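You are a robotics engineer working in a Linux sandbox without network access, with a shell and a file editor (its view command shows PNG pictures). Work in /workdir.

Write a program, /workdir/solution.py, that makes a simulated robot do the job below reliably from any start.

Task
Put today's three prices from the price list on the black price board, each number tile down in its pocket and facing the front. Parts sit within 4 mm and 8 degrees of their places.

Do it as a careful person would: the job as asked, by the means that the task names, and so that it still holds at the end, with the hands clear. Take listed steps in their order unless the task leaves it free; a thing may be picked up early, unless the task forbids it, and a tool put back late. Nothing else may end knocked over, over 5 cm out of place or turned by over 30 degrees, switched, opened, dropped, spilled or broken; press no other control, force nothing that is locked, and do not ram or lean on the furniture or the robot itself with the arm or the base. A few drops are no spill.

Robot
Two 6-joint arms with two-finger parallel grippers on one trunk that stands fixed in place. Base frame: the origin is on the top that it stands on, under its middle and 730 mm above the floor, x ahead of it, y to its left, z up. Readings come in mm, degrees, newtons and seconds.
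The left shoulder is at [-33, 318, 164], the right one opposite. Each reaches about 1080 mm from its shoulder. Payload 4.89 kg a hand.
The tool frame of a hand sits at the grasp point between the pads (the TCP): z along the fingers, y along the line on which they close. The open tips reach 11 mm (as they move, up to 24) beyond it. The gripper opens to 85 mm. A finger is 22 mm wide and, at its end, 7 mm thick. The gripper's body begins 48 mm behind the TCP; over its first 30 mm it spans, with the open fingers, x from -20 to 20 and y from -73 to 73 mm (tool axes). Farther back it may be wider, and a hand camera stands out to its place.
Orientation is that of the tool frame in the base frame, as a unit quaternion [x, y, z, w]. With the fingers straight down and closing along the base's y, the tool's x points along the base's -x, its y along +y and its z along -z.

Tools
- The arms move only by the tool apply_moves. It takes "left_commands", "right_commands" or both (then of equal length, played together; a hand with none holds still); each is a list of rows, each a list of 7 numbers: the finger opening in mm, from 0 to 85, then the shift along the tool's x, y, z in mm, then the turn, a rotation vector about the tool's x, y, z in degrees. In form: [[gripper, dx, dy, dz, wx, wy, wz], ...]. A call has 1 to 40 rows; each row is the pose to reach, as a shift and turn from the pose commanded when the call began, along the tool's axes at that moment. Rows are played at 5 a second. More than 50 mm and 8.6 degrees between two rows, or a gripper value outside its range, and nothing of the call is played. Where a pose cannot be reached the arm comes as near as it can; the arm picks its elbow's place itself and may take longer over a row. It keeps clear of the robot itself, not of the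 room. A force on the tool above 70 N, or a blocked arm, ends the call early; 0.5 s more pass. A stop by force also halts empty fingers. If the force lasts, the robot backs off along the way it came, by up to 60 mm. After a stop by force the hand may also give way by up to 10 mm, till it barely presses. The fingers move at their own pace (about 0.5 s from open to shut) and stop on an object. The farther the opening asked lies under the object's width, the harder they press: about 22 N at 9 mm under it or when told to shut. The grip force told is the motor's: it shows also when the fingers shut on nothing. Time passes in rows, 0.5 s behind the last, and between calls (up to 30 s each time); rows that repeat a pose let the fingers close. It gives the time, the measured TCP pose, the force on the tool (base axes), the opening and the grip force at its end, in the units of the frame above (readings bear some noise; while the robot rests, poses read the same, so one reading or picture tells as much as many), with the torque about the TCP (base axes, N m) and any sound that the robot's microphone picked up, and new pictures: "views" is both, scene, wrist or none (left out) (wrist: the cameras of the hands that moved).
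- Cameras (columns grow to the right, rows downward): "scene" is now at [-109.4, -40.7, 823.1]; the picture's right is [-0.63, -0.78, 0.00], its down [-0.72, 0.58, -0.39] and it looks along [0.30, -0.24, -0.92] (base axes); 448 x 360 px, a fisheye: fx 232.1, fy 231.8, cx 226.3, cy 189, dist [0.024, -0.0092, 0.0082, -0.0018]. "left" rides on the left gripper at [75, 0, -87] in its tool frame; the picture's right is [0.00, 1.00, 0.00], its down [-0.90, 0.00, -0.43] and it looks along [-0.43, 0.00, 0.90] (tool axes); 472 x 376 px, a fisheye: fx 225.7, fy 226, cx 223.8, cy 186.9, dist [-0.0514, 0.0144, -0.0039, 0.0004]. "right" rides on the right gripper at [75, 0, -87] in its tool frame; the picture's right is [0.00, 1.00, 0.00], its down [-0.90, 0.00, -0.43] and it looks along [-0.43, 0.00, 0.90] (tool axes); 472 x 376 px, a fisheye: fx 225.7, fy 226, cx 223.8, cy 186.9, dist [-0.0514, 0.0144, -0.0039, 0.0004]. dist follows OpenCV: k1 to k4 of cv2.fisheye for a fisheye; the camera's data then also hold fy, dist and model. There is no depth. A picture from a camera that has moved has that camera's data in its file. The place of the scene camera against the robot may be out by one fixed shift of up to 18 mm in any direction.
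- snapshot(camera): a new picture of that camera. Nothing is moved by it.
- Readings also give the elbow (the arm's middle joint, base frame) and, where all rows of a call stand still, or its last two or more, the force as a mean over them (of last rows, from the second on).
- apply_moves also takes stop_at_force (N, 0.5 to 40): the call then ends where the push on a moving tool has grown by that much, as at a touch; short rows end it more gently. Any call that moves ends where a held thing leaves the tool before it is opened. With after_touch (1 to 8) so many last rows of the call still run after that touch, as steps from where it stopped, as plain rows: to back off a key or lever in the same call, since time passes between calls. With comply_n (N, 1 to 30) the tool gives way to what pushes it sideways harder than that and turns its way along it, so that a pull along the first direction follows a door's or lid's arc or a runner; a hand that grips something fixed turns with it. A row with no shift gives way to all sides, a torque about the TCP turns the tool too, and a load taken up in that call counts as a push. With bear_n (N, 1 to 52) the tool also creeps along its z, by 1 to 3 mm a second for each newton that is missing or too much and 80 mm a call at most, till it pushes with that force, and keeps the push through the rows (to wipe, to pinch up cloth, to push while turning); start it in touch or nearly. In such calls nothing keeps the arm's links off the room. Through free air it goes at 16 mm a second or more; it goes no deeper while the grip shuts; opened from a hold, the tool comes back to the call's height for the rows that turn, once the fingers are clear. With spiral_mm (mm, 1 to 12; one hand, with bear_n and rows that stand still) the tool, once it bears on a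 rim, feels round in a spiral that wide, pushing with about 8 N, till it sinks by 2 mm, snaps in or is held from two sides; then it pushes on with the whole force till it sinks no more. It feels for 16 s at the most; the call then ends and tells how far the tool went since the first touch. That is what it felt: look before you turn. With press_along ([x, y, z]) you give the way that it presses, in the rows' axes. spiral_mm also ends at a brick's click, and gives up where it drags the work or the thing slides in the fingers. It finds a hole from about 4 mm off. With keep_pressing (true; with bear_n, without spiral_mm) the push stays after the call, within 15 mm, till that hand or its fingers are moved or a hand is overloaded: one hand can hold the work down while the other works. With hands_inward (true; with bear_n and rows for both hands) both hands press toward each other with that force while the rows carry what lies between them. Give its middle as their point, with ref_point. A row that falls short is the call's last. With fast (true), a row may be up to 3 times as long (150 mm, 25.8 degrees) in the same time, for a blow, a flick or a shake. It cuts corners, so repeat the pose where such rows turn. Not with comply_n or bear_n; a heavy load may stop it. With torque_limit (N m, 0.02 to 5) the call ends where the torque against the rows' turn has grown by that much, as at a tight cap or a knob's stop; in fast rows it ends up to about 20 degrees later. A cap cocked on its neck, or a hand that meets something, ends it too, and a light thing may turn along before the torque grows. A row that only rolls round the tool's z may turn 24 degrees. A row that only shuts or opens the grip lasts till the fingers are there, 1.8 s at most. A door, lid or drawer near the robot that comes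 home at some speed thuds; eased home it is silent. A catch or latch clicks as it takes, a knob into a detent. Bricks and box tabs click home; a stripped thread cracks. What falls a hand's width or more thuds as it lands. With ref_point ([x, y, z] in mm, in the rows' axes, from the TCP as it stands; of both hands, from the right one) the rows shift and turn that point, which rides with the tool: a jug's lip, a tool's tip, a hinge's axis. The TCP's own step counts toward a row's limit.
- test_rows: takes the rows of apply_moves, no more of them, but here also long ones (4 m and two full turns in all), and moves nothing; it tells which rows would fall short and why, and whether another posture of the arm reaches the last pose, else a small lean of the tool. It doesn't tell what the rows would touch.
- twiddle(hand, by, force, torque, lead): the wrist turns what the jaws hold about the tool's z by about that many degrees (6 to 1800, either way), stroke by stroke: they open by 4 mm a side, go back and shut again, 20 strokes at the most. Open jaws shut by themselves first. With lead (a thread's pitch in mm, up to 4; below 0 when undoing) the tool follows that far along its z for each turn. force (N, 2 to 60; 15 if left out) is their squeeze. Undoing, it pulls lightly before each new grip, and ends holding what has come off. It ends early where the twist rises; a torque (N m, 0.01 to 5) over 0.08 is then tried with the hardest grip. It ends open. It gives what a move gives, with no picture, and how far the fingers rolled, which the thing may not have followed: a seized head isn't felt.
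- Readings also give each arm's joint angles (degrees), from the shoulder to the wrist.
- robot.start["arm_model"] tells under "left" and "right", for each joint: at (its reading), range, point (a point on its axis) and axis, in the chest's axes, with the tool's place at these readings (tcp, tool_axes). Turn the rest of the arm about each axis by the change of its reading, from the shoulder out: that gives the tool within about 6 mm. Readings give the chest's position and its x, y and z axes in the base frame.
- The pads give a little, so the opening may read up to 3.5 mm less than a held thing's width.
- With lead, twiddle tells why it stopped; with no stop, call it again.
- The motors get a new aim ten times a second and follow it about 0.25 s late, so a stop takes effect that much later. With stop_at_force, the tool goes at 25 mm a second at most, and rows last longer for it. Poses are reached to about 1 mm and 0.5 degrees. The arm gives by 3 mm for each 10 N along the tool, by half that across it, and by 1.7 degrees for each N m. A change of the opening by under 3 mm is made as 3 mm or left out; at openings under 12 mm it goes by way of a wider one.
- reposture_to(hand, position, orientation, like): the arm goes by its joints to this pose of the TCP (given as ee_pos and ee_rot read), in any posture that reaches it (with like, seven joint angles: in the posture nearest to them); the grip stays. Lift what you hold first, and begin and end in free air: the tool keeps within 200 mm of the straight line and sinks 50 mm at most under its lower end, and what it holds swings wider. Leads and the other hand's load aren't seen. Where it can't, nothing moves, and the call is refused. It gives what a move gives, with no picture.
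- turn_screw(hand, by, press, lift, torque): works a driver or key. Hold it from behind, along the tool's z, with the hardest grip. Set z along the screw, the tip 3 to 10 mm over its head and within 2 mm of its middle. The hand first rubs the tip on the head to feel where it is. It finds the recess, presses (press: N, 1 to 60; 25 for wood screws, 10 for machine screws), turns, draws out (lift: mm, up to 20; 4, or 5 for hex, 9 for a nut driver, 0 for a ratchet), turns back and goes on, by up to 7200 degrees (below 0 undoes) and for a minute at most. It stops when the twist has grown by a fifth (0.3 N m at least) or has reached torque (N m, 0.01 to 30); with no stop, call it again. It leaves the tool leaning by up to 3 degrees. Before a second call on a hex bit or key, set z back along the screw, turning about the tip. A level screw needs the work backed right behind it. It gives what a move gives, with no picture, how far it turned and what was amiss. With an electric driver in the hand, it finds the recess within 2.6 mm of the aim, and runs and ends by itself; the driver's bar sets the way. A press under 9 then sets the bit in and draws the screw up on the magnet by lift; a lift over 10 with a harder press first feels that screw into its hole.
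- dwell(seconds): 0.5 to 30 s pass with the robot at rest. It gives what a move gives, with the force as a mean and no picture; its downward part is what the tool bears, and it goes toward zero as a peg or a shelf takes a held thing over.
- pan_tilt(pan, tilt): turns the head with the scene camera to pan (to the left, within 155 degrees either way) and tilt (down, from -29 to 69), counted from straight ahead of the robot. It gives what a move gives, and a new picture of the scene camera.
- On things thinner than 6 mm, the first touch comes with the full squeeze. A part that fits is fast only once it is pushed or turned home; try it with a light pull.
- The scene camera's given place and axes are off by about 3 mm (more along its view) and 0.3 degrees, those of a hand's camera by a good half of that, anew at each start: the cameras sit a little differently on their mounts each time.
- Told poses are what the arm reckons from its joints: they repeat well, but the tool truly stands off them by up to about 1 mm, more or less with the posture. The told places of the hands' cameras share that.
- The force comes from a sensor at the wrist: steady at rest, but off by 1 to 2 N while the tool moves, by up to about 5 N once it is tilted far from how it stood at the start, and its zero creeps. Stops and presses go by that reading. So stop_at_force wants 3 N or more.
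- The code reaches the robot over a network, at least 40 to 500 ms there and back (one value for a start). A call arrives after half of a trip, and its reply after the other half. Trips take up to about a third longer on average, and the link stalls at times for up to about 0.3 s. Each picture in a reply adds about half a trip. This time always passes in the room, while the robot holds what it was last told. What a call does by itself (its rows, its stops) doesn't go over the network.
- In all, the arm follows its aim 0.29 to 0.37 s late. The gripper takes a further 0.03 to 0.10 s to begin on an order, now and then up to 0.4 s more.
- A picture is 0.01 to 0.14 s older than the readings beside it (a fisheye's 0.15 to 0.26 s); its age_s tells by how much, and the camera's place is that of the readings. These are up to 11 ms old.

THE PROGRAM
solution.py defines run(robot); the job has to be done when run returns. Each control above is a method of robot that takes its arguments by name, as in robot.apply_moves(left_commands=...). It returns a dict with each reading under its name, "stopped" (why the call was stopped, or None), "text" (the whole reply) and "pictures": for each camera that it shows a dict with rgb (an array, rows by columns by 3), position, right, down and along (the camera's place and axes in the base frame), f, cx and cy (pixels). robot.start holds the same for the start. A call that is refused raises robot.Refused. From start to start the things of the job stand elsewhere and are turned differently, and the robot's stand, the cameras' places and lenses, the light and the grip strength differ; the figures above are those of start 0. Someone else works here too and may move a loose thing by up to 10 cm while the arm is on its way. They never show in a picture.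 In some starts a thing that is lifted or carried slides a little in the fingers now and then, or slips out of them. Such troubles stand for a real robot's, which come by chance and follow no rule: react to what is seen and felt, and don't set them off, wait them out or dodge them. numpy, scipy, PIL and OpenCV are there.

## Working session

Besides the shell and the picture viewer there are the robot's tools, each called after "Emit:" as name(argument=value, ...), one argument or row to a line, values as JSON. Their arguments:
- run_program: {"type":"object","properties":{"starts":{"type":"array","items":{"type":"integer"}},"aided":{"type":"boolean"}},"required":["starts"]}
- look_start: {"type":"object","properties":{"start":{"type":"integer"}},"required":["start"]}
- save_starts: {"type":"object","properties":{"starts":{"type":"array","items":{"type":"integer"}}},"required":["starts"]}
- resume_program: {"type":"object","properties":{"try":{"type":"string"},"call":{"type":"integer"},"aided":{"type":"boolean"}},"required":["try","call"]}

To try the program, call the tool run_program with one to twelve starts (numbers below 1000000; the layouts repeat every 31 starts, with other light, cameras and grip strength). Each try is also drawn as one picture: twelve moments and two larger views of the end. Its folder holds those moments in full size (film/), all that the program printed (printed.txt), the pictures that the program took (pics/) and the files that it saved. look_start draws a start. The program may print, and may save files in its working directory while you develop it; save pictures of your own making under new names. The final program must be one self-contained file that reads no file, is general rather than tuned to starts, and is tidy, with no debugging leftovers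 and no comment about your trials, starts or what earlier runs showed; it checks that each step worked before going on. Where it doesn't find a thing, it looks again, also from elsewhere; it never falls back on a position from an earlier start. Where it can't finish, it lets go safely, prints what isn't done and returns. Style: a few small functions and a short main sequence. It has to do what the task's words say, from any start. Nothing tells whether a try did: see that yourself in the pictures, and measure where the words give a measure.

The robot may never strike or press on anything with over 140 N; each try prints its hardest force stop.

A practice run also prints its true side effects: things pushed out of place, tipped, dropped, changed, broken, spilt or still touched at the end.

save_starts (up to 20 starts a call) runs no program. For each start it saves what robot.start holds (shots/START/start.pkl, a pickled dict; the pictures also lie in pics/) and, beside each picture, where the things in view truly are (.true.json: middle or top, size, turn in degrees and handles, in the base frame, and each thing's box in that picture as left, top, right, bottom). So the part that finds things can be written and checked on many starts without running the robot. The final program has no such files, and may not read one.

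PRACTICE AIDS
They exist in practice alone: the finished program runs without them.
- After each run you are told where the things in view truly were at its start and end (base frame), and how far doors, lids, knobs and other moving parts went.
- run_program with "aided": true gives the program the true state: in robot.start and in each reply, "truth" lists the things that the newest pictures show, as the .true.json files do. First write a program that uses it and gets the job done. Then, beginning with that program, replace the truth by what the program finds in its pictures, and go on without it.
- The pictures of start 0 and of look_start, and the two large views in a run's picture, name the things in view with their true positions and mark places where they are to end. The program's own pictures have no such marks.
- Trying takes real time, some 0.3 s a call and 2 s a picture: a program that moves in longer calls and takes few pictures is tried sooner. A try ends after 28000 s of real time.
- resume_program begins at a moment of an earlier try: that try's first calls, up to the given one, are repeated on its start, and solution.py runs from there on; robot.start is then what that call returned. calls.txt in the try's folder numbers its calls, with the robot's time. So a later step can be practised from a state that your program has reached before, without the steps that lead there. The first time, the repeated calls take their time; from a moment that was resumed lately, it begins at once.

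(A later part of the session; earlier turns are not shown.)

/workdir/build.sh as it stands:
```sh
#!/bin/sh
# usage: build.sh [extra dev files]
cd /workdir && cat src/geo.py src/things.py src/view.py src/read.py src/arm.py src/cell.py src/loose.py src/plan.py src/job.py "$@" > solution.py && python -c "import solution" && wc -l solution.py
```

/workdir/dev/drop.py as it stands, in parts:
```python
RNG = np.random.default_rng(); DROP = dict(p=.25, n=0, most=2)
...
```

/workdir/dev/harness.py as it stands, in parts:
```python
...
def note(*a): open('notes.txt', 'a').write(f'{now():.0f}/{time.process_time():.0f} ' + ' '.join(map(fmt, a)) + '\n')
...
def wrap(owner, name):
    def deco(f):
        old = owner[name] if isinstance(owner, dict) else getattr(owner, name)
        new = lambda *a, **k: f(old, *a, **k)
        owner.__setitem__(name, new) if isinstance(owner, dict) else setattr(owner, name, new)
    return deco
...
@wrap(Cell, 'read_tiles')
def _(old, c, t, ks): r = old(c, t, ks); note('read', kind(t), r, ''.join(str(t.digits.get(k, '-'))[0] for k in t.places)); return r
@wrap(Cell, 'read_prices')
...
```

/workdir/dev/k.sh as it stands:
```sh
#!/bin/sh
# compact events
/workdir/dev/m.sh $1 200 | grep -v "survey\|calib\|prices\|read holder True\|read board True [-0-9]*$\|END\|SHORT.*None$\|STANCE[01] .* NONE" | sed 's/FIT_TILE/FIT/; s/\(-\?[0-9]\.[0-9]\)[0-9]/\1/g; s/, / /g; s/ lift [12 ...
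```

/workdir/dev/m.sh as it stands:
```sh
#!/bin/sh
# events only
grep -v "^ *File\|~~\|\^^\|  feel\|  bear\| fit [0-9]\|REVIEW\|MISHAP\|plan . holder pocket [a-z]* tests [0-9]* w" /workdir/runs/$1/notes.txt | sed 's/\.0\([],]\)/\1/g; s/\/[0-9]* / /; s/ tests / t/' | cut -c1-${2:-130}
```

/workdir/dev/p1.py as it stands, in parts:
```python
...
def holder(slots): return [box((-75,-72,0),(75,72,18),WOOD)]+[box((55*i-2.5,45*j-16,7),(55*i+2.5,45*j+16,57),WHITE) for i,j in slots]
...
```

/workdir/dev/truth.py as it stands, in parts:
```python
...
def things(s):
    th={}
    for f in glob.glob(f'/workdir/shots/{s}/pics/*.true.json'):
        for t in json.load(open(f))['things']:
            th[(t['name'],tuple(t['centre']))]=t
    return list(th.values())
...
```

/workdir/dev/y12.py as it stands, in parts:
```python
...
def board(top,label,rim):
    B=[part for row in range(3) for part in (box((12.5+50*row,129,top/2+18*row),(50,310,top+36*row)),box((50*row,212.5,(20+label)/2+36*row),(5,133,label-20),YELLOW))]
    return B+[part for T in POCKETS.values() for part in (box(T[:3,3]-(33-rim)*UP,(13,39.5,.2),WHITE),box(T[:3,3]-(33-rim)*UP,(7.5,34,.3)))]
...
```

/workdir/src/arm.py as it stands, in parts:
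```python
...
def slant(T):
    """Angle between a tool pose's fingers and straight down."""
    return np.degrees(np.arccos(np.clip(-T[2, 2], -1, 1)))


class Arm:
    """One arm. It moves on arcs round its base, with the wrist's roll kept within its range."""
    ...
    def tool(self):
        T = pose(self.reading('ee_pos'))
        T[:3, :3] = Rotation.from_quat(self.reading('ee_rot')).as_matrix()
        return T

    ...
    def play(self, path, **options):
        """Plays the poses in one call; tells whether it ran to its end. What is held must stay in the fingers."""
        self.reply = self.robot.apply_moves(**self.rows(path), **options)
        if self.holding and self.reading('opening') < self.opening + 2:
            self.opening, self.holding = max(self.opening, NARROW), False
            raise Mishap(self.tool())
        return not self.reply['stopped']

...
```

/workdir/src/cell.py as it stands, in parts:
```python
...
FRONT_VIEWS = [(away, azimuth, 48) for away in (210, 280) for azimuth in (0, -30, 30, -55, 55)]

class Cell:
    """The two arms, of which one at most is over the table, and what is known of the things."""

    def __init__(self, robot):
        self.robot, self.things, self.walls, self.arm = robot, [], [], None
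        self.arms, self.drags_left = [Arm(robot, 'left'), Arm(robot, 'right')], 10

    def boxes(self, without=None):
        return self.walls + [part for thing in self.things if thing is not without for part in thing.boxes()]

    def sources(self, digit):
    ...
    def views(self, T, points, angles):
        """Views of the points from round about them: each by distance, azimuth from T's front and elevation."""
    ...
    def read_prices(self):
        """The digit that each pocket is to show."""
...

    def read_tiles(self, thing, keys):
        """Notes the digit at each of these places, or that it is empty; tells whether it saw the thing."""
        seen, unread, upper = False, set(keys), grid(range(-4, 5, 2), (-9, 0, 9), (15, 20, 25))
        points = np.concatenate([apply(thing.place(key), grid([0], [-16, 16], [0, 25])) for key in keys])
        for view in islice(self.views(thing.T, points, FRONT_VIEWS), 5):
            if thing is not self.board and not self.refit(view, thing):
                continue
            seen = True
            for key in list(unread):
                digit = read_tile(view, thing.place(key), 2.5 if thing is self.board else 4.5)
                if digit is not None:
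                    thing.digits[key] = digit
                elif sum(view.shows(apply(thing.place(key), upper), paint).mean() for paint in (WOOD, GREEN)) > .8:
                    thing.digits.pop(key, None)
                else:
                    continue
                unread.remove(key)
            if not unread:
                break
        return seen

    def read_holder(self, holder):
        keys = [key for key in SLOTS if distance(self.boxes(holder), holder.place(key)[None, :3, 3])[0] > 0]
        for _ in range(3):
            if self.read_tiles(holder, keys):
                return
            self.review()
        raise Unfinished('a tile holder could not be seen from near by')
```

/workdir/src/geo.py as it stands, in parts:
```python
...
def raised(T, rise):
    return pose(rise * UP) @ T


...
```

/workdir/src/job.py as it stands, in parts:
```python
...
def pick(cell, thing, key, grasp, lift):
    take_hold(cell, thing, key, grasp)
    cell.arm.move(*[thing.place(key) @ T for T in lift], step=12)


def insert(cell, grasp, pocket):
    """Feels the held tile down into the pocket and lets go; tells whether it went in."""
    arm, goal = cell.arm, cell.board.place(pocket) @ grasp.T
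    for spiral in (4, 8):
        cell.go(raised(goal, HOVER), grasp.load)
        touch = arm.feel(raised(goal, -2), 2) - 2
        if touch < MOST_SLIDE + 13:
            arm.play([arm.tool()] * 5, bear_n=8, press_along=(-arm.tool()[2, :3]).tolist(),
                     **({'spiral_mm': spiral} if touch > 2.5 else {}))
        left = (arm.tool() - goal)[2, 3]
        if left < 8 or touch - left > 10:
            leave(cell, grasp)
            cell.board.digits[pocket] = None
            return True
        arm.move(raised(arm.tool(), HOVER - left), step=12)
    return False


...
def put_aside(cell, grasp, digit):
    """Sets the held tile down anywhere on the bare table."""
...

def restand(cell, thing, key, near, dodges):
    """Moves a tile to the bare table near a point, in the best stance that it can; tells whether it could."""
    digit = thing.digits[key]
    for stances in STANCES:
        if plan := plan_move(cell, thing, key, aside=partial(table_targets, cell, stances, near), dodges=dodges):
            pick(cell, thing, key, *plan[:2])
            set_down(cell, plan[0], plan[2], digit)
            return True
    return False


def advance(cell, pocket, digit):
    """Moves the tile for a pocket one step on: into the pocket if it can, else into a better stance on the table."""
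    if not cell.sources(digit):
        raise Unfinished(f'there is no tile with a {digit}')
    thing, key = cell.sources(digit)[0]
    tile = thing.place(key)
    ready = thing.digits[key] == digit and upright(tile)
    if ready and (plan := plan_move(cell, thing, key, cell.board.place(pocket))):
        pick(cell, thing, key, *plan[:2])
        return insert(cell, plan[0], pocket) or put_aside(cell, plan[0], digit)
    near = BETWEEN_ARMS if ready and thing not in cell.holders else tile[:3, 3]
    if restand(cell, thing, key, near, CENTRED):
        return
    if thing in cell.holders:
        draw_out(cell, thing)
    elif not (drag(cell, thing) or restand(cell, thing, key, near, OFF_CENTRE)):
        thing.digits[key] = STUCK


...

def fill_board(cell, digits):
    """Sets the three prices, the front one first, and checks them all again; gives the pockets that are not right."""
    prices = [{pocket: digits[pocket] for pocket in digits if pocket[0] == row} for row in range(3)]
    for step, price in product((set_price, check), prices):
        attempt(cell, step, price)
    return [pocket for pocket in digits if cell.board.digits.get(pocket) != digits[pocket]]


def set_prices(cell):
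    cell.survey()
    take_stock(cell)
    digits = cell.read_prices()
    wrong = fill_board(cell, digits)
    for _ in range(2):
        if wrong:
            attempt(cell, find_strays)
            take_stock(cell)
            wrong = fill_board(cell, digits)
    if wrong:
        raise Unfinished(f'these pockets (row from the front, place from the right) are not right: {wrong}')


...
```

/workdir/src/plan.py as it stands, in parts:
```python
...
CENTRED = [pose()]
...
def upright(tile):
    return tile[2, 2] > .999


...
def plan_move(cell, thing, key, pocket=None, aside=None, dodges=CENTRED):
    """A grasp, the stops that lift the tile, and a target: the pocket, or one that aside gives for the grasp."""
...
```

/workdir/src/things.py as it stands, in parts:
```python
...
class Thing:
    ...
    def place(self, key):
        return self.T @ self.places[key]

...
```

Emit:
run_program(
  starts=[241,242,243,244,245,246,247,303,279,280,281,282],
)

```text
start 241: the program ran to its end; ended at 1091 s after 799 calls; force stops 0; side effects: none; picture: runs/029_start241/film.png
truly, at the start (base frame, mm): number two tile middle [254.0, 17.0, 32.0], turned -62.0 degrees; number four tile middle [205.0, -8.0, 32.0], turned -62.0 degrees; number five tile middle [358.0, -523.0, 32.0], turned -88.0 degrees; number zero tile middle [282.0, 82.0, 32.0], turned -62.0 degrees; number one tile middle [233.0, 57.0, 32.0], turned -62.0 degrees; number nine tile middle [248.0, -527.0, 32.0], turned -88.0 degrees; number zero tile middle [303.0, 43.0, 32.0], turned -62.0 degrees; number zero tile middle [324.0, 3.0, 32.0], turned -62.0 degrees; number eight tile middle [307.0, -615.0, 32.0], turned -88.0 degrees; number seven tile middle [305.0, -570.0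, 32.0], turned -88.0 degrees; number five tile middle [360.0, -568.0, 32.0], turned -88.0 degrees; price list middle [524.0, -208.0, 133.0], turned -93.0 degrees; number three tile middle [275.0, -23.0, 32.0], turned -62.0 degrees; tile holder middle [254.0, 17.0, 9.0], turned -62.0 degrees; number three tile middle [184.0, 31.0, 32.0], turned -62.0 degrees
truly, at the end (base frame, mm): number two tile middle [287.0, -278.0, 105.0], turned -91.0 degrees; number four tile middle [287.0, -318.0, 105.0], turned -90.0 degrees; number five tile middle [287.0, -358.0, 105.0], turned -90.0 degrees; number zero tile middle [287.0, -398.0, 105.0], turned -90.0 degrees; number one tile middle [237.0, -278.0, 69.0], turned -90.0 degrees; number nine tile middle [237.0, -318.0, 69.0], turned -90.0 degrees; number zero tile middle [237.0, -358.0, 69.0], turned -90.0 degrees; number zero tile middle [237.0, -398.0, 69.0], turned -90.0 degrees; number eight tile middle [187.0, -318.0, 33.0], turned -90.0 degrees; number seven tile middle [187.0, -358.0, 33.0], turned -90.0 degrees; number five tile middle [187.0, -398.0, 33.0], turned -90.0 degrees; mill rotor middle [370.0, 485.0, 66.0], turned -90.0 degrees
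end 1091 1484

start 242: the program ran to its end; ended at 705 s after 413 calls; force stops 0; side effects: none; picture: runs/029_start242/film.png
truly, at the start (base frame, mm): number two tile middle [239.0, 69.0, 32.0], turned -113.0 degrees; number four tile middle [188.0, 90.0, 32.0], turned -113.0 degrees; number five tile middle [379.0, -465.0, 32.0], turned -83.0 degrees; number zero tile middle [307.0, 88.0, 32.0], turned -113.0 degrees; number one tile middle [257.0, 110.0, 32.0], turned -113.0 degrees; number nine tile middle [270.0, -479.0, 32.0], turned -83.0 degrees; number zero tile middle [289.0, 47.0, 32.0], turned -113.0 degrees; number zero tile middle [272.0, 6.0, 32.0], turned -113.0 degrees; number eight tile middle [336.0, -561.0, 32.0], turned -83.0 degrees; number seven tile middle [330.0, -516.0, 32.0], turned -83.0 degrees; number five tile middle [385.0, -509.0, 32.0], turned -83.0 degrees; price list middle [500.0, -121.0, 133.0], turned -92.0 degrees; number three tile middle [221.0, 27.0, 32.0], turned -113.0 degrees
truly, at the end (base frame, mm): number two tile middle [337.0, -228.0, 105.0], turned -91.0 degrees; number four tile middle [337.0, -268.0, 105.0], turned -90.0 degrees; number five tile middle [337.0, -308.0, 105.0], turned -90.0 degrees; number zero tile middle [337.0, -348.0, 105.0], turned -90.0 degrees; number one tile middle [287.0, -228.0, 69.0], turned -90.0 degrees; number nine tile middle [287.0, -268.0, 69.0], turned -90.0 degrees; number zero tile middle [287.0, -308.0, 69.0], turned -90.0 degrees; number zero tile middle [287.0, -348.0, 69.0], turned -90.0 degrees; number eight tile middle [237.0, -268.0, 33.0], turned -90.0 degrees; number seven tile middle [237.0, -308.0, 33.0], turned -90.0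 degrees; number five tile middle [237.0, -348.0, 33.0], turned -90.0 degrees; mill rotor middle [420.0, 535.0, 66.0], turned -90.0 degrees
end 705 940

start 243: the program ran to its end; ended at 674 s after 292 calls; force stops 0; side effects: none; picture: runs/029_start243/film.png
truly, at the start (base frame, mm): number two tile middle [208.0, 67.0, 32.0], turned -99.0 degrees; number four tile middle [154.0, 75.0, 32.0], turned -99.0 degrees; number five tile middle [423.0, -398.0, 32.0], turned -100.0 degrees; number zero tile middle [269.0, 103.0, 32.0], turned -99.0 degrees; number one tile middle [215.0, 112.0, 32.0], turned -99.0 degrees; number nine tile middle [314.0, -379.0, 32.0], turned -100.0 degrees; number zero tile middle [263.0, 59.0, 32.0], turned -99.0 degrees; number zero tile middle [256.0, 14.0, 32.0], turned -99.0 degrees; number eight tile middle [353.0, -477.0, 32.0], turned -100.0 degrees; number seven tile middle [361.0, -433.0, 32.0], turned -100.0 degrees; number five tile middle [415.0, -442.0, 32.0], turned -100.0 degrees; price list middle [489.0, -52.0, 133.0], turned -86.0 degrees
truly, at the end (base frame, mm): number two tile middle [337.0, -179.0, 105.0], turned -90.0 degrees; number four tile middle [337.0, -218.0, 105.0], turned -90.0 degrees; number five tile middle [337.0, -259.0, 105.0], turned -90.0 degrees; number zero tile middle [337.0, -298.0, 105.0], turned -90.0 degrees; number one tile middle [287.0, -179.0, 69.0], turned -90.0 degrees; number nine tile middle [287.0, -218.0, 69.0], turned -90.0 degrees; number zero tile middle [287.0, -258.0, 69.0], turned -91.0 degrees; number zero tile middle [286.0, -299.0, 69.0], turned -90.0 degrees; number eight tile middle [237.0, -218.0, 33.0], turned -90.0 degrees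; number seven tile middle [237.0, -258.0, 33.0], turned -90.0 degrees; number five tile middle [237.0, -298.0, 33.0], turned -90.0 degrees
end 673 872

start 244: the program ran to its end; ended at 589 s after 313 calls; force stops 0; side effects: none; picture: runs/029_start244/film.png
truly, at the start (base frame, mm): number two tile middle [151.0, 170.0, 32.0], turned -109.0 degrees; number four tile middle [99.0, 188.0, 32.0], turned -109.0 degrees; number five tile middle [345.0, -258.0, 32.0], turned -94.0 degrees; number zero tile middle [218.0, 195.0, 32.0], turned -109.0 degrees; number one tile middle [166.0, 213.0, 32.0], turned -109.0 degrees; number nine tile middle [236.0, -250.0, 32.0], turned -94.0 degrees; number zero tile middle [203.0, 152.0, 32.0], turned -109.0 degrees; number zero tile middle [189.0, 110.0, 32.0], turned -109.0 degrees; number eight tile middle [284.0, -344.0, 32.0], turned -94.0 degrees; number seven tile middle [287.0, -299.0, 32.0], turned -94.0 degrees; number five tile middle [342.0, -303.0, 32.0], turned -94.0 degrees; price list middle [545.0, 25.0, 133.0], turned -107.0 degrees; number six tile middle [338.0, -348.0, 32.0], turned -94.0 degrees
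truly, at the end (base frame, mm): number two tile middle [337.0, -28.0, 105.0], turned -90.0 degrees; number four tile middle [337.0, -68.0, 105.0], turned -90.0 degrees; number five tile middle [337.0, -108.0, 105.0], turned -90.0 degrees; number zero tile middle [337.0, -148.0, 105.0], turned -90.0 degrees; number one tile middle [287.0, -28.0, 69.0], turned -90.0 degrees; number nine tile middle [287.0, -68.0, 69.0], turned -90.0 degrees; number zero tile middle [287.0, -108.0, 69.0], turned -90.0 degrees; number zero tile middle [287.0, -148.0, 69.0], turned -90.0 degrees; number eight tile middle [237.0, -68.0, 33.0], turned -90.0 degrees; number seven tile middle [237.0, -108.0, 33.0], turned -90.0 degrees; number five tile middle [237.0, -148.0, 33.0], turned -90.0 degrees
end 589 809

start 245: the program ran to its end; ended at 568 s after 321 calls; force stops 0; side effects: none; picture: runs/029_start245/film.png
truly, at the start (base frame, mm): number two tile middle [164.0, 123.0, 32.0], turned -120.0 degrees; number four tile middle [117.0, 151.0, 32.0], turned -120.0 degrees; number five tile middle [345.0, -392.0, 32.0], turned -115.0 degrees; number zero tile middle [234.0, 134.0, 32.0], turned -120.0 degrees; number one tile middle [187.0, 162.0, 32.0], turned -120.0 degrees; number nine tile middle [246.0, -345.0, 32.0], turned -115.0 degrees; number zero tile middle [211.0, 95.0, 32.0], turned -120.0 degrees; number zero tile middle [189.0, 57.0, 32.0], turned -120.0 degrees; number eight tile middle [257.0, -450.0, 32.0], turned -115.0 degrees; number seven tile middle [276.0, -410.0, 32.0], turned -115.0 degrees; number five tile middle [326.0, -433.0, 32.0], turned -115.0 degrees; price list middle [581.0, -131.0, 133.0], turned -94.0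 degrees; number three tile middle [141.0, 84.0, 32.0], turned -120.0 degrees; tile holder middle [164.0, 123.0, 9.0], turned -120.0 degrees
truly, at the end (base frame, mm): number two tile middle [337.0, -128.0, 105.0], turned -90.0 degrees; number four tile middle [337.0, -168.0, 105.0], turned -90.0 degrees; number five tile middle [337.0, -208.0, 105.0], turned -90.0 degrees; number zero tile middle [337.0, -248.0, 105.0], turned -90.0 degrees; number one tile middle [287.0, -128.0, 69.0], turned -90.0 degrees; number nine tile middle [287.0, -168.0, 69.0], turned -90.0 degrees; number zero tile middle [287.0, -208.0, 69.0], turned -90.0 degrees; number zero tile middle [287.0, -248.0, 69.0], turned -90.0 degrees; number eight tile middle [237.0, -168.0, 33.0], turned -90.0 degrees; number seven tile middle [237.0, -208.0, 33.0], turned -90.0 degrees; number five tile middle [237.0, -248.0, 33.0], turned -89.0 degrees
end 568 747

start 246: the program ran to its end; ended at 1355 s after 883 calls; force stops 0; side effects: none; picture: runs/029_start246/film.png
truly, at the start (base frame, mm): number two tile middle [190.0, 45.0, 32.0], turned -117.0 degrees; number four tile middle [141.0, 70.0, 32.0], turned -117.0 degrees; number five tile middle [280.0, -459.0, 32.0], turned -87.0 degrees; number zero tile middle [259.0, 61.0, 32.0], turned -117.0 degrees; number one tile middle [210.0, 86.0, 32.0], turned -117.0 degrees; number nine tile middle [170.0, -464.0, 32.0], turned -87.0 degrees; number zero tile middle [239.0, 21.0, 32.0], turned -117.0 degrees; number zero tile middle [219.0, -20.0, 32.0], turned -117.0 degrees; number eight tile middle [229.0, -552.0, 32.0], turned -87.0 degrees; number seven tile middle [227.0, -507.0, 32.0], turned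 -87.0 degrees; number five tile middle [282.0, -504.0, 32.0], turned -87.0 degrees; price list middle [510.0, -152.0, 133.0], turned -94.0 degrees
truly, at the end (base frame, mm): number two tile middle [337.0, -228.0, 105.0], turned -90.0 degrees; number four tile middle [337.0, -269.0, 105.0], turned -90.0 degrees; number five tile middle [337.0, -308.0, 105.0], turned -90.0 degrees; number zero tile middle [336.0, -348.0, 105.0], turned -90.0 degrees; number one tile middle [287.0, -228.0, 69.0], turned -90.0 degrees; number nine tile middle [287.0, -268.0, 69.0], turned -90.0 degrees; number zero tile middle [287.0, -308.0, 69.0], turned -90.0 degrees; number zero tile middle [287.0, -348.0, 69.0], turned -90.0 degrees; number eight tile middle [236.0, -268.0, 33.0], turned -90.0 degrees; number seven tile middle [237.0, -308.0, 33.0], turned -90.0 degrees; number five tile middle [237.0, -348.0, 33.0], turned -90.0 degrees; mill rotor middle [420.0, 535.0, 66.0], turned -90.0 degrees
end 1354 1687

start 247: the program ran to its end; ended at 888 s after 580 calls; force stops 0; side effects: none; picture: runs/029_start247/film.png
truly, at the start (base frame, mm): number two tile middle [308.0, 62.0, 32.0], turned -59.0 degrees; number four tile middle [260.0, 34.0, 32.0], turned -59.0 degrees; number five tile middle [297.0, -414.0, 32.0], turned -61.0 degrees; number zero tile middle [332.0, 129.0, 32.0], turned -59.0 degrees; number one tile middle [284.0, 101.0, 32.0], turned -59.0 degrees; number nine tile middle [201.0, -468.0, 32.0], turned -61.0 degrees; number zero tile middle [355.0, 90.0, 32.0], turned -59.0 degrees; number zero tile middle [378.0, 52.0, 32.0], turned -59.0 degrees; number eight tile middle [292.0, -520.0, 32.0], turned -61.0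 degrees; number seven tile middle [271.0, -481.0, 32.0], turned -61.0 degrees; number five tile middle [319.0, -454.0, 32.0], turned -61.0 degrees; price list middle [531.0, -183.0, 133.0], turned -88.0 degrees; number six tile middle [340.0, -493.0, 32.0], turned -61.0 degrees; number three tile middle [331.0, 23.0, 32.0], turned -59.0 degrees; number six tile middle [249.0, -441.0, 32.0], turned -61.0 degrees; tile holder middle [271.0, -481.0, 9.0], turned -61.0 degrees
truly, at the end (base frame, mm): number two tile middle [337.0, -228.0, 105.0], turned -90.0 degrees; number four tile middle [337.0, -268.0, 105.0], turned -90.0 degrees; number five tile middle [337.0, -308.0, 105.0], turned -90.0 degrees; number zero tile middle [337.0, -348.0, 105.0], turned -90.0 degrees; number one tile middle [287.0, -228.0, 69.0], turned -89.0 degrees; number nine tile middle [287.0, -268.0, 69.0], turned -90.0 degrees; number zero tile middle [287.0, -308.0, 69.0], turned -90.0 degrees; number zero tile middle [287.0, -348.0, 69.0], turned -90.0 degrees; number eight tile middle [237.0, -268.0, 33.0], turned -90.0 degrees; number seven tile middle [237.0, -308.0, 33.0], turned -90.0 degrees; number five tile middle [237.0, -348.0, 33.0], turned -90.0 degrees; mill rotor middle [420.0, 535.0, 66.0], turned -90.0 degrees
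end 888 1169

start 303: the program ran to its end; ended at 1372 s after 1046 calls; force stops 0; side effects: none; picture: runs/029_start303/film.png
truly, at the start (base frame, mm): number two tile middle [254.0, 17.0, 32.0], turned -62.0 degrees; number four tile middle [205.0, -8.0, 32.0], turned -62.0 degrees; number five tile middle [358.0, -523.0, 32.0], turned -88.0 degrees; number zero tile middle [282.0, 82.0, 32.0], turned -62.0 degrees; number one tile middle [233.0, 57.0, 32.0], turned -62.0 degrees; number nine tile middle [248.0, -527.0, 32.0], turned -88.0 degrees; number zero tile middle [303.0, 43.0, 32.0], turned -62.0 degrees; number zero tile middle [324.0, 3.0, 32.0], turned -62.0 degrees; number eight tile middle [307.0, -615.0, 32.0], turned -88.0 degrees; number seven tile middle [305.0, -570.0, 32.0], turned -88.0 degrees; number five tile middle [360.0, -568.0, 32.0], turned -88.0 degrees; price list middle [524.0, -208.0, 133.0], turned -93.0 degrees; number three tile middle [275.0, -23.0, 32.0], turned -62.0 degrees; tile holder middle [254.0, 17.0, 9.0], turned -62.0 degrees
truly, at the end (base frame, mm): number two tile middle [287.0, -278.0, 105.0], turned -90.0 degrees; number four tile middle [287.0, -318.0, 105.0], turned -90.0 degrees; number five tile middle [287.0, -358.0, 105.0], turned -90.0 degrees; number zero tile middle [287.0, -398.0, 105.0], turned -90.0 degrees; number one tile middle [237.0, -278.0, 69.0], turned -90.0 degrees; number nine tile middle [237.0, -318.0, 69.0], turned -90.0 degrees; number zero tile middle [237.0, -358.0, 69.0], turned -90.0 degrees; number zero tile middle [237.0, -398.0, 69.0], turned -90.0 degrees; number eight tile middle [187.0, -318.0, 33.0], turned -90.0 degrees; number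 seven tile middle [187.0, -358.0, 33.0], turned -90.0 degrees; number five tile middle [187.0, -398.0, 33.0], turned -90.0 degrees; mill rotor middle [370.0, 485.0, 66.0], turned -90.0 degrees
end 1372 1817

start 279: the program ran to its end; ended at 903 s after 584 calls; force stops 0; side effects: none; picture: runs/029_start279/film.png
truly, at the start (base frame, mm): number two tile middle [178.0, 144.0, 32.0], turned -93.0 degrees; number four tile middle [123.0, 147.0, 32.0], turned -93.0 degrees; number five tile middle [273.0, -351.0, 32.0], turned -70.0 degrees; number zero tile middle [235.0, 187.0, 32.0], turned -93.0 degrees; number one tile middle [180.0, 189.0, 32.0], turned -93.0 degrees; number nine tile middle [170.0, -389.0, 32.0], turned -70.0 degrees; number zero tile middle [233.0, 142.0, 32.0], turned -93.0 degrees; number zero tile middle [230.0, 97.0, 32.0], turned -93.0 degrees; number eight tile middle [253.0, -454.0, 32.0], turned -70.0 degrees; number seven tile middle [237.0, -412.0, 32.0], turned -70.0 degrees; number five tile middle [289.0, -393.0, 32.0], turned -70.0 degrees; price list middle [578.0, -98.0, 133.0], turned -98.0 degrees; number three tile middle [176.0, 99.0, 32.0], turned -93.0 degrees
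truly, at the end (base frame, mm): number two tile middle [337.0, -128.0, 105.0], turned -90.0 degrees; number four tile middle [337.0, -168.0, 105.0], turned -90.0 degrees; number five tile middle [337.0, -208.0, 105.0], turned -90.0 degrees; number zero tile middle [337.0, -248.0, 105.0], turned -90.0 degrees; number one tile middle [287.0, -128.0, 69.0], turned -90.0 degrees; number nine tile middle [287.0, -168.0, 69.0], turned -90.0 degrees; number zero tile middle [287.0, -208.0, 69.0], turned -90.0 degrees; number zero tile middle [287.0, -248.0, 69.0], turned -90.0 degrees; number eight tile middle [237.0, -168.0, 33.0], turned -90.0 degrees; number seven tile middle [237.0, -208.0, 33.0], turned -90.0 degrees; number five tile middle [237.0, -248.0, 33.0], turned -89.0 degrees
end 903 1181

start 280: the program ran to its end; ended at 616 s after 286 calls; force stops 0; side effects: none; picture: runs/029_start280/film.png
truly, at the start (base frame, mm): number two tile middle [382.0, 136.0, 32.0], turned -100.0 degrees; number four tile middle [327.0, 146.0, 32.0], turned -100.0 degrees; number five tile middle [381.0, -326.0, 32.0], turned -90.0 degrees; number zero tile middle [443.0, 171.0, 32.0], turned -100.0 degrees; number one tile middle [389.0, 181.0, 32.0], turned -100.0 degrees; number nine tile middle [271.0, -325.0, 32.0], turned -90.0 degrees; number zero tile middle [436.0, 127.0, 32.0], turned -100.0 degrees; number zero tile middle [428.0, 83.0, 32.0], turned -100.0 degrees; number eight tile middle [325.0, -415.0, 32.0], turned -90.0 degrees; number seven tile middle [326.0, -370.0, 32.0], turned -90.0 degrees; number five tile middle [381.0, -371.0, 32.0], turned -90.0 degrees; price list middle [586.0, -209.0, 133.0], turned -98.0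 degrees; number six tile middle [380.0, -416.0, 32.0], turned -90.0 degrees; number three tile middle [374.0, 92.0, 32.0], turned -100.0 degrees; number six tile middle [326.0, -325.0, 32.0], turned -90.0 degrees; tile holder middle [382.0, 136.0, 9.0], turned -100.0 degrees
truly, at the end (base frame, mm): number two tile middle [337.0, -128.0, 105.0], turned -90.0 degrees; number four tile middle [337.0, -168.0, 105.0], turned -89.0 degrees; number five tile middle [337.0, -208.0, 105.0], turned -89.0 degrees; number zero tile middle [337.0, -248.0, 105.0], turned -90.0 degrees; number one tile middle [287.0, -128.0, 69.0], turned -90.0 degrees; number nine tile middle [287.0, -168.0, 69.0], turned -90.0 degrees; number zero tile middle [287.0, -208.0, 69.0], turned -90.0 degrees; number zero tile middle [287.0, -248.0, 69.0], turned -90.0 degrees; number eight tile middle [237.0, -168.0, 33.0], turned -90.0 degrees; number seven tile middle [237.0, -208.0, 33.0], turned -90.0 degrees; number five tile middle [237.0, -248.0, 33.0], turned -90.0 degrees
end 616 764

start 281: the program ran to its end; ended at 559 s after 353 calls; force stops 0; side effects: none; picture: runs/029_start281/film.png
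truly, at the start (base frame, mm): number two tile middle [269.0, 45.0, 32.0], turned -128.0 degrees; number four tile middle [225.0, 78.0, 32.0], turned -128.0 degrees; number five tile middle [382.0, -510.0, 32.0], turned -120.0 degrees; number zero tile middle [340.0, 47.0, 32.0], turned -128.0 degrees; number one tile middle [296.0, 80.0, 32.0], turned -128.0 degrees; number nine tile middle [287.0, -455.0, 32.0], turned -120.0 degrees; number zero tile middle [312.0, 11.0, 32.0], turned -128.0 degrees; number zero tile middle [285.0, -25.0, 32.0], turned -128.0 degrees; number eight tile middle [290.0, -560.0, 32.0], turned -120.0 degrees; number seven tile middle [312.0, -521.0, 32.0], turned -120.0 degrees; number five tile middle [360.0, -549.0, 32.0], turned -120.0 degrees; number three tile middle [241.0, 9.0, 32.0], turned -128.0 degrees; tile holder middle [269.0, 45.0, 9.0], turned -128.0 degrees; number three tile middle [253.0, 114.0, 32.0], turned -128.0 degrees; price list middle [592.0, -277.0, 133.0], turned -94.0 degrees
truly, at the end (base frame, mm): number two tile middle [337.0, -228.0, 105.0], turned -89.0 degrees; number four tile middle [337.0, -268.0, 105.0], turned -90.0 degrees; number five tile middle [337.0, -308.0, 105.0], turned -90.0 degrees; number zero tile middle [337.0, -348.0, 105.0], turned -90.0 degrees; number one tile middle [287.0, -229.0, 69.0], turned -90.0 degrees; number nine tile middle [286.0, -268.0, 69.0], turned -90.0 degrees; number zero tile middle [287.0, -308.0, 69.0], turned -90.0 degrees; number zero tile middle [287.0, -348.0, 69.0], turned -90.0 degrees; number eight tile middle [237.0, -268.0, 33.0], turned -90.0 degrees; number seven tile middle [237.0, -308.0, 33.0], turned -90.0 degrees; number five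 tile middle [237.0, -348.0, 33.0], turned -90.0 degrees; mill rotor middle [420.0, 535.0, 66.0], turned -90.0 degrees
end 559 743

start 282: the program ran to its end; ended at 736 s after 505 calls; force stops 0; side effects: none; picture: runs/029_start282/film.png
truly, at the start (base frame, mm): number two tile middle [310.0, 88.0, 32.0], turned -93.0 degrees; number four tile middle [255.0, 92.0, 32.0], turned -93.0 degrees; number five tile middle [332.0, -425.0, 32.0], turned -96.0 degrees; number zero tile middle [368.0, 130.0, 32.0], turned -93.0 degrees; number one tile middle [313.0, 133.0, 32.0], turned -93.0 degrees; number nine tile middle [223.0, -413.0, 32.0], turned -96.0 degrees; number zero tile middle [365.0, 85.0, 32.0], turned -93.0 degrees; number zero tile middle [363.0, 40.0, 32.0], turned -93.0 degrees; number eight tile middle [268.0, -509.0, 32.0], turned -96.0 degrees; number seven tile middle [273.0, -464.0, 32.0], turned -96.0 degrees; number five tile middle [328.0, -470.0, 32.0], turned -96.0 degrees; number three tile middle [308.0, 44.0, 32.0], turned -93.0 degrees; tile holder middle [310.0, 88.0, 9.0], turned -93.0 degrees; price list middle [532.0, -301.0, 133.0], turned -77.0 degrees; number three tile middle [258.0, 136.0, 32.0], turned -93.0 degrees
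truly, at the end (base frame, mm): number two tile middle [337.0, -228.0, 105.0], turned -90.0 degrees; number four tile middle [337.0, -268.0, 105.0], turned -90.0 degrees; number five tile middle [337.0, -308.0, 105.0], turned -90.0 degrees; number zero tile middle [337.0, -348.0, 105.0], turned -90.0 degrees; number one tile middle [287.0, -228.0, 69.0], turned -90.0 degrees; number nine tile middle [287.0, -268.0, 69.0], turned -90.0 degrees; number zero tile middle [287.0, -308.0, 69.0], turned -90.0 degrees; number zero tile middle [287.0, -348.0, 69.0], turned -90.0 degrees; number eight tile middle [237.0, -268.0, 33.0], turned -90.0 degrees; number seven tile middle [237.0, -308.0, 33.0], turned -90.0 degrees; number five tile middle [237.0, -348.0, 33.0], turned -90.0 degrees; mill rotor middle [420.0, 535.0, 66.0], turned -90.0 degrees
end 736 1000
```

```bash
cd /workdir; for s in 246 303; do echo "== $s"; dev/k.sh 029_start$s 105; done; for s in 241 242 243 244 245 247 279 280 281 282; do echo "$s mishaps $(grep -c MISHAP runs/029_start$s/notes.txt) short $(grep -c SHORT runs/029_start$s/notes.txt) stance $(grep -c 'STANCE.* w ' runs/029_start$s/notes.txt) setback $(grep -c SETBACK runs/029_start$s/notes.txt)"; done
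```

```text
== 246

197 5 holder pocket right t42 NONE
197 5 holder STANCE0 right t3 w 5.0 slant 0 [390 -525 25]
270 FIT 25 5 [390 -525 15] [390 -526 25] [0 0 1] 679  turned [0 -0 1] 5
270 5 tile pocket right t22 NONE
270 5 tile STANCE0 right t3 w 5.0 slant 0 [360 15 25]
346 FIT 30 5 [360 15 15] [360 16 25] [0 0 1] 407  turned [0 0 1] 5
346 5 tile pocket right t31 w 5.0 slant 30 [237 -348 33]
408 7 holder pocket right t36 NONE
408 7 holder STANCE0 right t14 w 5.0 slant 15 [390 -525 25]
501 FIT 36 5 [390 -525 15] [389 -524 25] [0 0 1] 687  turned [0 0 1] 7
501 7 tile pocket right t7 w 5.0 slant 15 [237 -308 33]
555 8 holder pocket right t36 NONE
555 8 holder STANCE0 right t7 w 5.0 slant 15 [225 -720 25]
630 FIT 42 5 [225 -720 15] [224 -721 25] [0 0 1] 631  turned [0 0 1] 8
630 8 tile pocket right t3 w 5.0 slant 0 [237 -268 33]
691 None holder STANCE0 right t3 w 5.0 slant 0 [255 240 25]
760 FIT 48 5 [255 240 15] [254 240 25] [0 0 1] 543  turned [-0 -0 1] 4
776 None holder STANCE0 left t3 w 5.0 slant 0 [375 180 25]
833 FIT 54 5 [375 180 15] [375 180 25] [0 0 1] 515  turned [-0 0 1] 3
860 None holder STANCE0 right t58 w 32.0 slant 45 [390 -525 25]
937 FIT 60 5 [390 -525 15] [387 -524 25] [0 0 1] 560  turned [-0 -0 1] 9
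958 9 tile pocket right t3 w 5.0 slant 0 [287 -268 69]
1144 4 tile pocket left t4 w 5.0 slant 0 [337 -267 105]

== 303

99 7 holder pocket right t48 NONE
99 7 holder STANCE0 right t3 w 5.0 slant 0 [450 -525 25]
156 FIT 19 5 [450 -525 15] [452 -526 25] [0 0 1] 537  turned [-0 -0 1] 7
156 7 tile pocket right t19 w 5.0 slant 30 [188 -359 33]
205 8 holder pocket right t48 NONE
205 8 holder STANCE0 right t3 w 5.0 slant 0 [225 -720 25]
275 FIT 25 5 [225 -720 15] [227 -720 25] [0 0 1] 714  turned [0 0 1] 8
275 8 tile pocket right t22 NONE
275 8 tile STANCE0 right t3 w 5.0 slant 0 [405 75 25]
340 FIT 30 5 [405 75 15] [404 75 25] [0 0 1] 509  turned [-0 -0 1] 8
340 8 tile pocket right t19 w 5.0 slant 30 [188 -319 33]
388 5 holder pocket right t53 NONE
388 5 holder STANCE0 right t3 w 5.0 slant 0 [450 -525 25]
450 FIT 36 4 [450 -525 15] [451 -525 25] [0 0 1] 445  turned [0 -0 1] 5
450 5 tile pocket right t20 NONE
450 5 tile STANCE0 right t3 w 5.0 slant 0 [405 75 25]
512 FIT 40 5 [405 75 15] [405 74 25] [0 0 1] 535  turned [-0 -0 1] 5
538 5 tile pocket left t56 w 5.0 slant 30 [188 -399 33]
603 9 holder pocket right t34 NONE
603 9 holder STANCE0 right t7 w 5.0 slant 15 [225 -720 25]
679 FIT 46 5 [225 -720 15] [225 -720 25] [0 0 1] 704  turned [-0 -0 1] 9
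679 9 tile pocket right t3 w 5.0 slant 0 [238 -319 69]
928 NEW_WHITE None
960 FIT 57 5 [340 -14 33] [267 67 20] [1 0 0] 1261
983 FIT 62 5 [267 67 33] [267 67 20] [1 0 0] 1397  turned [1 -0 0] None
983 None tile STANCE0 right t3 w 32.0 slant 45 [210 165 25]
1052 FIT 67 5 [210 165 15] [211 166 25] [0 0 1] 691  turned [-0 -0 -1] 0
1091 0 tile STANCE1 left t18 w 5.0 slant 45 [375 330 16]
1148 FIT 72 5 [375 330 15] [376 330 16] [0 1 0] 490  turned [0 -1 -0] 0
1148 0 tile STANCE0 left t5 w 5.0 slant 45 [480 240 25]
1206 FIT 77 5 [480 240 15] [480 240 25] [0 0 1] 545  turned [0 -0 1] 0
1206 0 tile pocket left t3 w 5.0 slant 0 [288 -399 105]

241 mishaps 0 short 3 stance 6 setback 0
242 mishaps 0 short 0 stance 1 setback 0
243 mishaps 0 short 0 stance 0 setback 0
244 mishaps 1 short 1 stance 0 setback 0
245 mishaps 0 short 0 stance 0 setback 0
247 mishaps 0 short 0 stance 3 setback 0
279 mishaps 1 short 0 stance 3 setback 0
280 mishaps 0 short 1 stance 0 setback 0
281 mishaps 0 short 0 stance 0 setback 0
282 mishaps 0 short 0 stance 2 setback 0
```

```bash
cd /workdir && for d in runs/020_* runs/023_* runs/029_*; do n=${d##*start}; echo "$((n%31)):$(grep 'read holder' $d/notes.txt | head -2 | awk '{printf "%s ", $5}')"; done | sort -n | grep N | tr '\n' ';'; echo; grep -h "SHORT" runs/029_*/notes.txt | cut -c1-190; for s in 244 279; do grep -A3 MISHAP runs/029_start$s/notes.txt | cut -c1-120; done
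```

```text
0:-43321000 --N876655 ;0:-43321000 --N876655 ;2:-43321000 --N876655 ;3:-43321000 --N876655 ;3:-43321000 --N876655 ;4:-43321000 --N876655 ;5:-43321000 --N876655 ;6:-43321000 --N876655 ;7:-43321000 --N876655 ;10:-43321000 --N876655 ;11:-43321000 --N876655 ;14:-43321000 --N876655 ;17:-43321000 --N876655 ;18:-43321000 --N876655 ;20:-43321000 --N876655 ;24:-NN321000 --9876655 ;25:-43321000 --N876655 ;29:-NN321000 --N87N655 ;30:-43321000 --N876655 ;
339/45   SHORT left [186.7, -358.1, 126.7, 127.5, 127.1, 0.5] [187.0, -357.3, 122.7, 127.5, 127.1, 0.5] 18.0 None
541/71   SHORT left [187.6, -317.8, 126.9, 127.5, 127.1, -0.4] [187.2, -317.3, 122.9, 127.5, 127.1, -0.4] 18.0 None
981/102   SHORT left [286.8, -321.5, 198.9, -127.0, -126.6, -1.3] [284.6, -322.6, 193.9, -126.6, -126.3, -0.4] 18.0 None
408/44   SHORT left [281.3, -108.8, 167.1, 126.4, 126.0, 3.0] [280.7, -107.7, 163.2, 126.9, 126.5, 3.0] 18.2 None
137/19   SHORT right [241.1, -360.8, 122.0, -55.5, 158.7, -35.2] [244.9, -361.7, 126.1, -55.6, 158.5, -35.4] 17.6 None
138/19   SHORT right [241.1, -360.8, 122.0, -55.5, 158.7, -35.2] [245.0, -361.7, 126.1, -55.8, 158.6, -35.3] 17.6 None
139/19   SHORT right [241.1, -360.8, 122.0, -55.5, 158.7, -35.2] [245.0, -361.7, 126.1, -55.8, 158.6, -35.3] 17.6 None
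140/19   SHORT right [241.1, -360.8, 122.0, -55.5, 158.7, -35.2] [245.0, -361.7, 126.1, -55.8, 158.6, -35.3] 17.6 None
142/19   SHORT right [241.1, -360.8, 122.0, -55.5, 158.7, -35.2] [245.0, -361.7, 126.1, -55.8, 158.6, -35.3] 17.6 None
143/19   SHORT right [241.1, -360.8, 122.0, -55.5, 158.7, -35.2] [245.0, -361.7, 126.1, -55.8, 158.6, -35.3] 17.6 None
897/92   SHORT right [183.5, -464.2, 129.7, 2.6, -135.0, 1.1] [186.6, -464.2, 68.7, 2.8, -135.1, 1.0] 32.0 None
365/27   SHORT left [287.4, -248.3, 163.1, -127.1, -127.3, 0.5] [287.0, -247.6, 159.1, -127.1, -127.3, 0.5] 18.2 None
321/28 MISHAP [202.0, 152.0, 111.0]
325/34 REVIEW [[235.8, -148.5, -0.0], [285.5, -298.7, -4.7], [150.7, 169.5, -19.5], [516.5, 27.4, -13.7]]
325/34 NEW_WHITE None
348/42 FIT_TILE 27 5 [202.0, 152.0, 33.0] [202.0, 151.0, 33.0] [0.0, 0.0, 1.0] 286
370/40 MISHAP [427.0, -373.0, 195.0]
380/46 REVIEW [[236.6, -248.1, -0.0], [176.7, 144.1, -3.0], [237.2, -411.5, 20.5], [549.3, -93.5, -7.8]]
380/46 NEW_WHITE [495.0, -410.0, 3.0]
410/55 FIT_TILE 33 5 [495.0, -410.0, 15.0] [489.0, -409.0, 2.0] [1.0, 0.0, 0.0] 1424
```

```bash
cd /workdir && python - <<'E'
def sub(f,a,b,n=1):
    s=open(f).read(); assert s.count(a)==n,(f,a,s.count(a)); open(f,'w').write(s.replace(a,b))
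sub('src/cell.py','''

class Cell:''','''STEEP_VIEWS = [(away, azimuth, 64) for away in (150, 200) for azimuth in (0, -40, 40)]


class Cell:''')
sub('src/cell.py','''    def read_tiles(self, thing, keys):
''','''    def read_tiles(self, thing, keys, angles=FRONT_VIEWS, most=5):
''')
sub('src/cell.py','islice(self.views(thing.T, points, FRONT_VIEWS), 5)','islice(self.views(thing.T, points, angles), most)')
sub('src/cell.py','''            if self.read_tiles(holder, keys):
                return
''','''            if self.read_tiles(holder, keys):
                for key in [key for key, digit in holder.digits.items() if digit is None]:
                    self.read_tiles(holder, [key], STEEP_VIEWS, 2)
                return
''')
sub('src/cell.py','''        self.arms, self.drags_left = [Arm(robot, 'left'), Arm(robot, 'right')], 10
''','''        self.arms, self.drags_left, self.wanted = [Arm(robot, 'left'), Arm(robot, 'right')], 10, {}
''')
sub('src/job.py','''def insert(cell, grasp, pocket):
    """Feels the held tile down into the pocket and lets go; tells whether it went in."""
    arm, goal = cell.arm, cell.board.place(pocket) @ grasp.T
''','''def insert(cell, grasp, thing, key):
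    """Feels the held tile down into a pocket or slot and lets go; tells whether it went in."""
    arm, goal = cell.arm, thing.place(key) @ grasp.T
''')
sub('src/job.py','''            cell.board.digits[pocket] = None
            return True
''','''            thing.digits[key] = None
            return True
''')
sub('src/job.py','''def restand(cell''','''def transfer(cell, thing, key, into, place):
    """Moves an upright tile straight into a pocket or slot, or aside if it won't go in; tells whether it found a way."""
    digit, plan = thing.digits[key], plan_move(cell, thing, key, into.place(place))
    if plan:
        pick(cell, thing, key, *plan[:2])
        if not insert(cell, plan[0], into, place):
            put_aside(cell, plan[0], digit)
    return bool(plan)


def return_spare(cell, holder, key):
    """Puts the tile that was just taken from a slot back if it shows a digit that no price has."""
    tile = cell.things[-1]
    digit = tile.digits[0]
    if digit not in (None, *cell.wanted.values()) and upright(tile.T):
        transfer(cell, tile, 0, holder, key)
        if key in holder.digits:
            holder.digits[key] = digit


def restand(cell''')
sub('src/job.py','''    if ready and (plan := plan_move(cell, thing, key, cell.board.place(pocket))):
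        pick(cell, thing, key, *plan[:2])
        return insert(cell, plan[0], pocket) or put_aside(cell, plan[0], digit)
''','''    if ready and transfer(cell, thing, key, cell.board, pocket):
        return
''')
sub('src/job.py','''    if restand(cell, thing, key, near, CENTRED):
        return
    if thing in cell.holders:
''','''    if restand(cell, thing, key, near, CENTRED):
        if thing in cell.holders:
            return_spare(cell, thing, key)
    elif thing in cell.holders:
''')
sub('src/job.py','''def fill_board(cell, digits):
    """Sets the three prices, the front one first, and checks them all again; gives the pockets that are not right."""
''','''def fill_board(cell):
    """Sets the three prices, the front one first, and checks them all again; gives the pockets that are not right."""
    digits = cell.wanted
''')
sub('src/job.py','''    digits = cell.read_prices()
''','''    cell.wanted = cell.read_prices()
''')
sub('src/job.py','wrong = fill_board(cell, digits)','wrong = fill_board(cell)',2)
sub('dev/harness.py',"def _(old, c, t, ks): r = old(c, t, ks);","def _(old, c, t, ks, *a): r = old(c, t, ks, *a);")
E
cat >> dev/drop.py <<'E'
SLIDE = dict(p=.12)
@wrap(Arm, 'grip')
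def _(old, a, opening, holding=False):
    if holding and opening == 0 and RNG.random() < SLIDE['p'] and slant(a.tool()) < 20:
        s = RNG.uniform(6, 19); note('SLIDE', round(s))
        a.play([raised(a.tool(), s)] * 3)
    old(a, opening, holding)
E
cat > dev/blind.py <<'E'
@wrap(Cell, 'read_holder')
def _(old, c, h):
    old(c, h)
    if not CELL[1:2] or len(CELL) < 3:
        CELL.append(c)
        for key, d in h.digits.items():
            if d == 7 or (d == 6 and key == (0, 1)) or (d == 3 and key == (0, -1)): h.digits[key] = None
E
awk 'length>120' src/*.py; ./build.sh dev/harness.py dev/drop.py dev/blind.py
```

```text
    """Moves an upright tile straight into a pocket or slot, or aside if it won't go in; tells whether it found a way."""
1442 solution.py
```

```bash
cd /workdir && sed -i 's/Moves an upright tile straight into a pocket or slot, or aside if it won.t go in; tells whether it found a way\./Moves an upright tile into a pocket or slot, or aside if it sticks; tells whether there was a way to./' src/job.py && awk 'length>120' src/*.py; ./build.sh dev/harness.py dev/drop.py dev/blind.py; cat > dev/res.sh <<'E'
#!/bin/sh
# per start: last board read, counts
for d in /workdir/runs/$1_*; do f=$d/notes.txt; echo "${d##*start} $(grep 'read board' $f | tail -1 | awk '{print $5}') drop $(grep -c DROP $f) slide $(grep -c SLIDE $f) mishap $(grep -c MISHAP $f) drag $(grep -c 'DRAG' $f) off $(grep -c 'tile!' $f) setback $(grep -c SETBACK $f) short $(grep -c 'SHORT.*stopped' $f) $(tail -1 $f | cut -c1-40)"; done
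E
chmod +x dev/res.sh
```

```text
1442 solution.py
```

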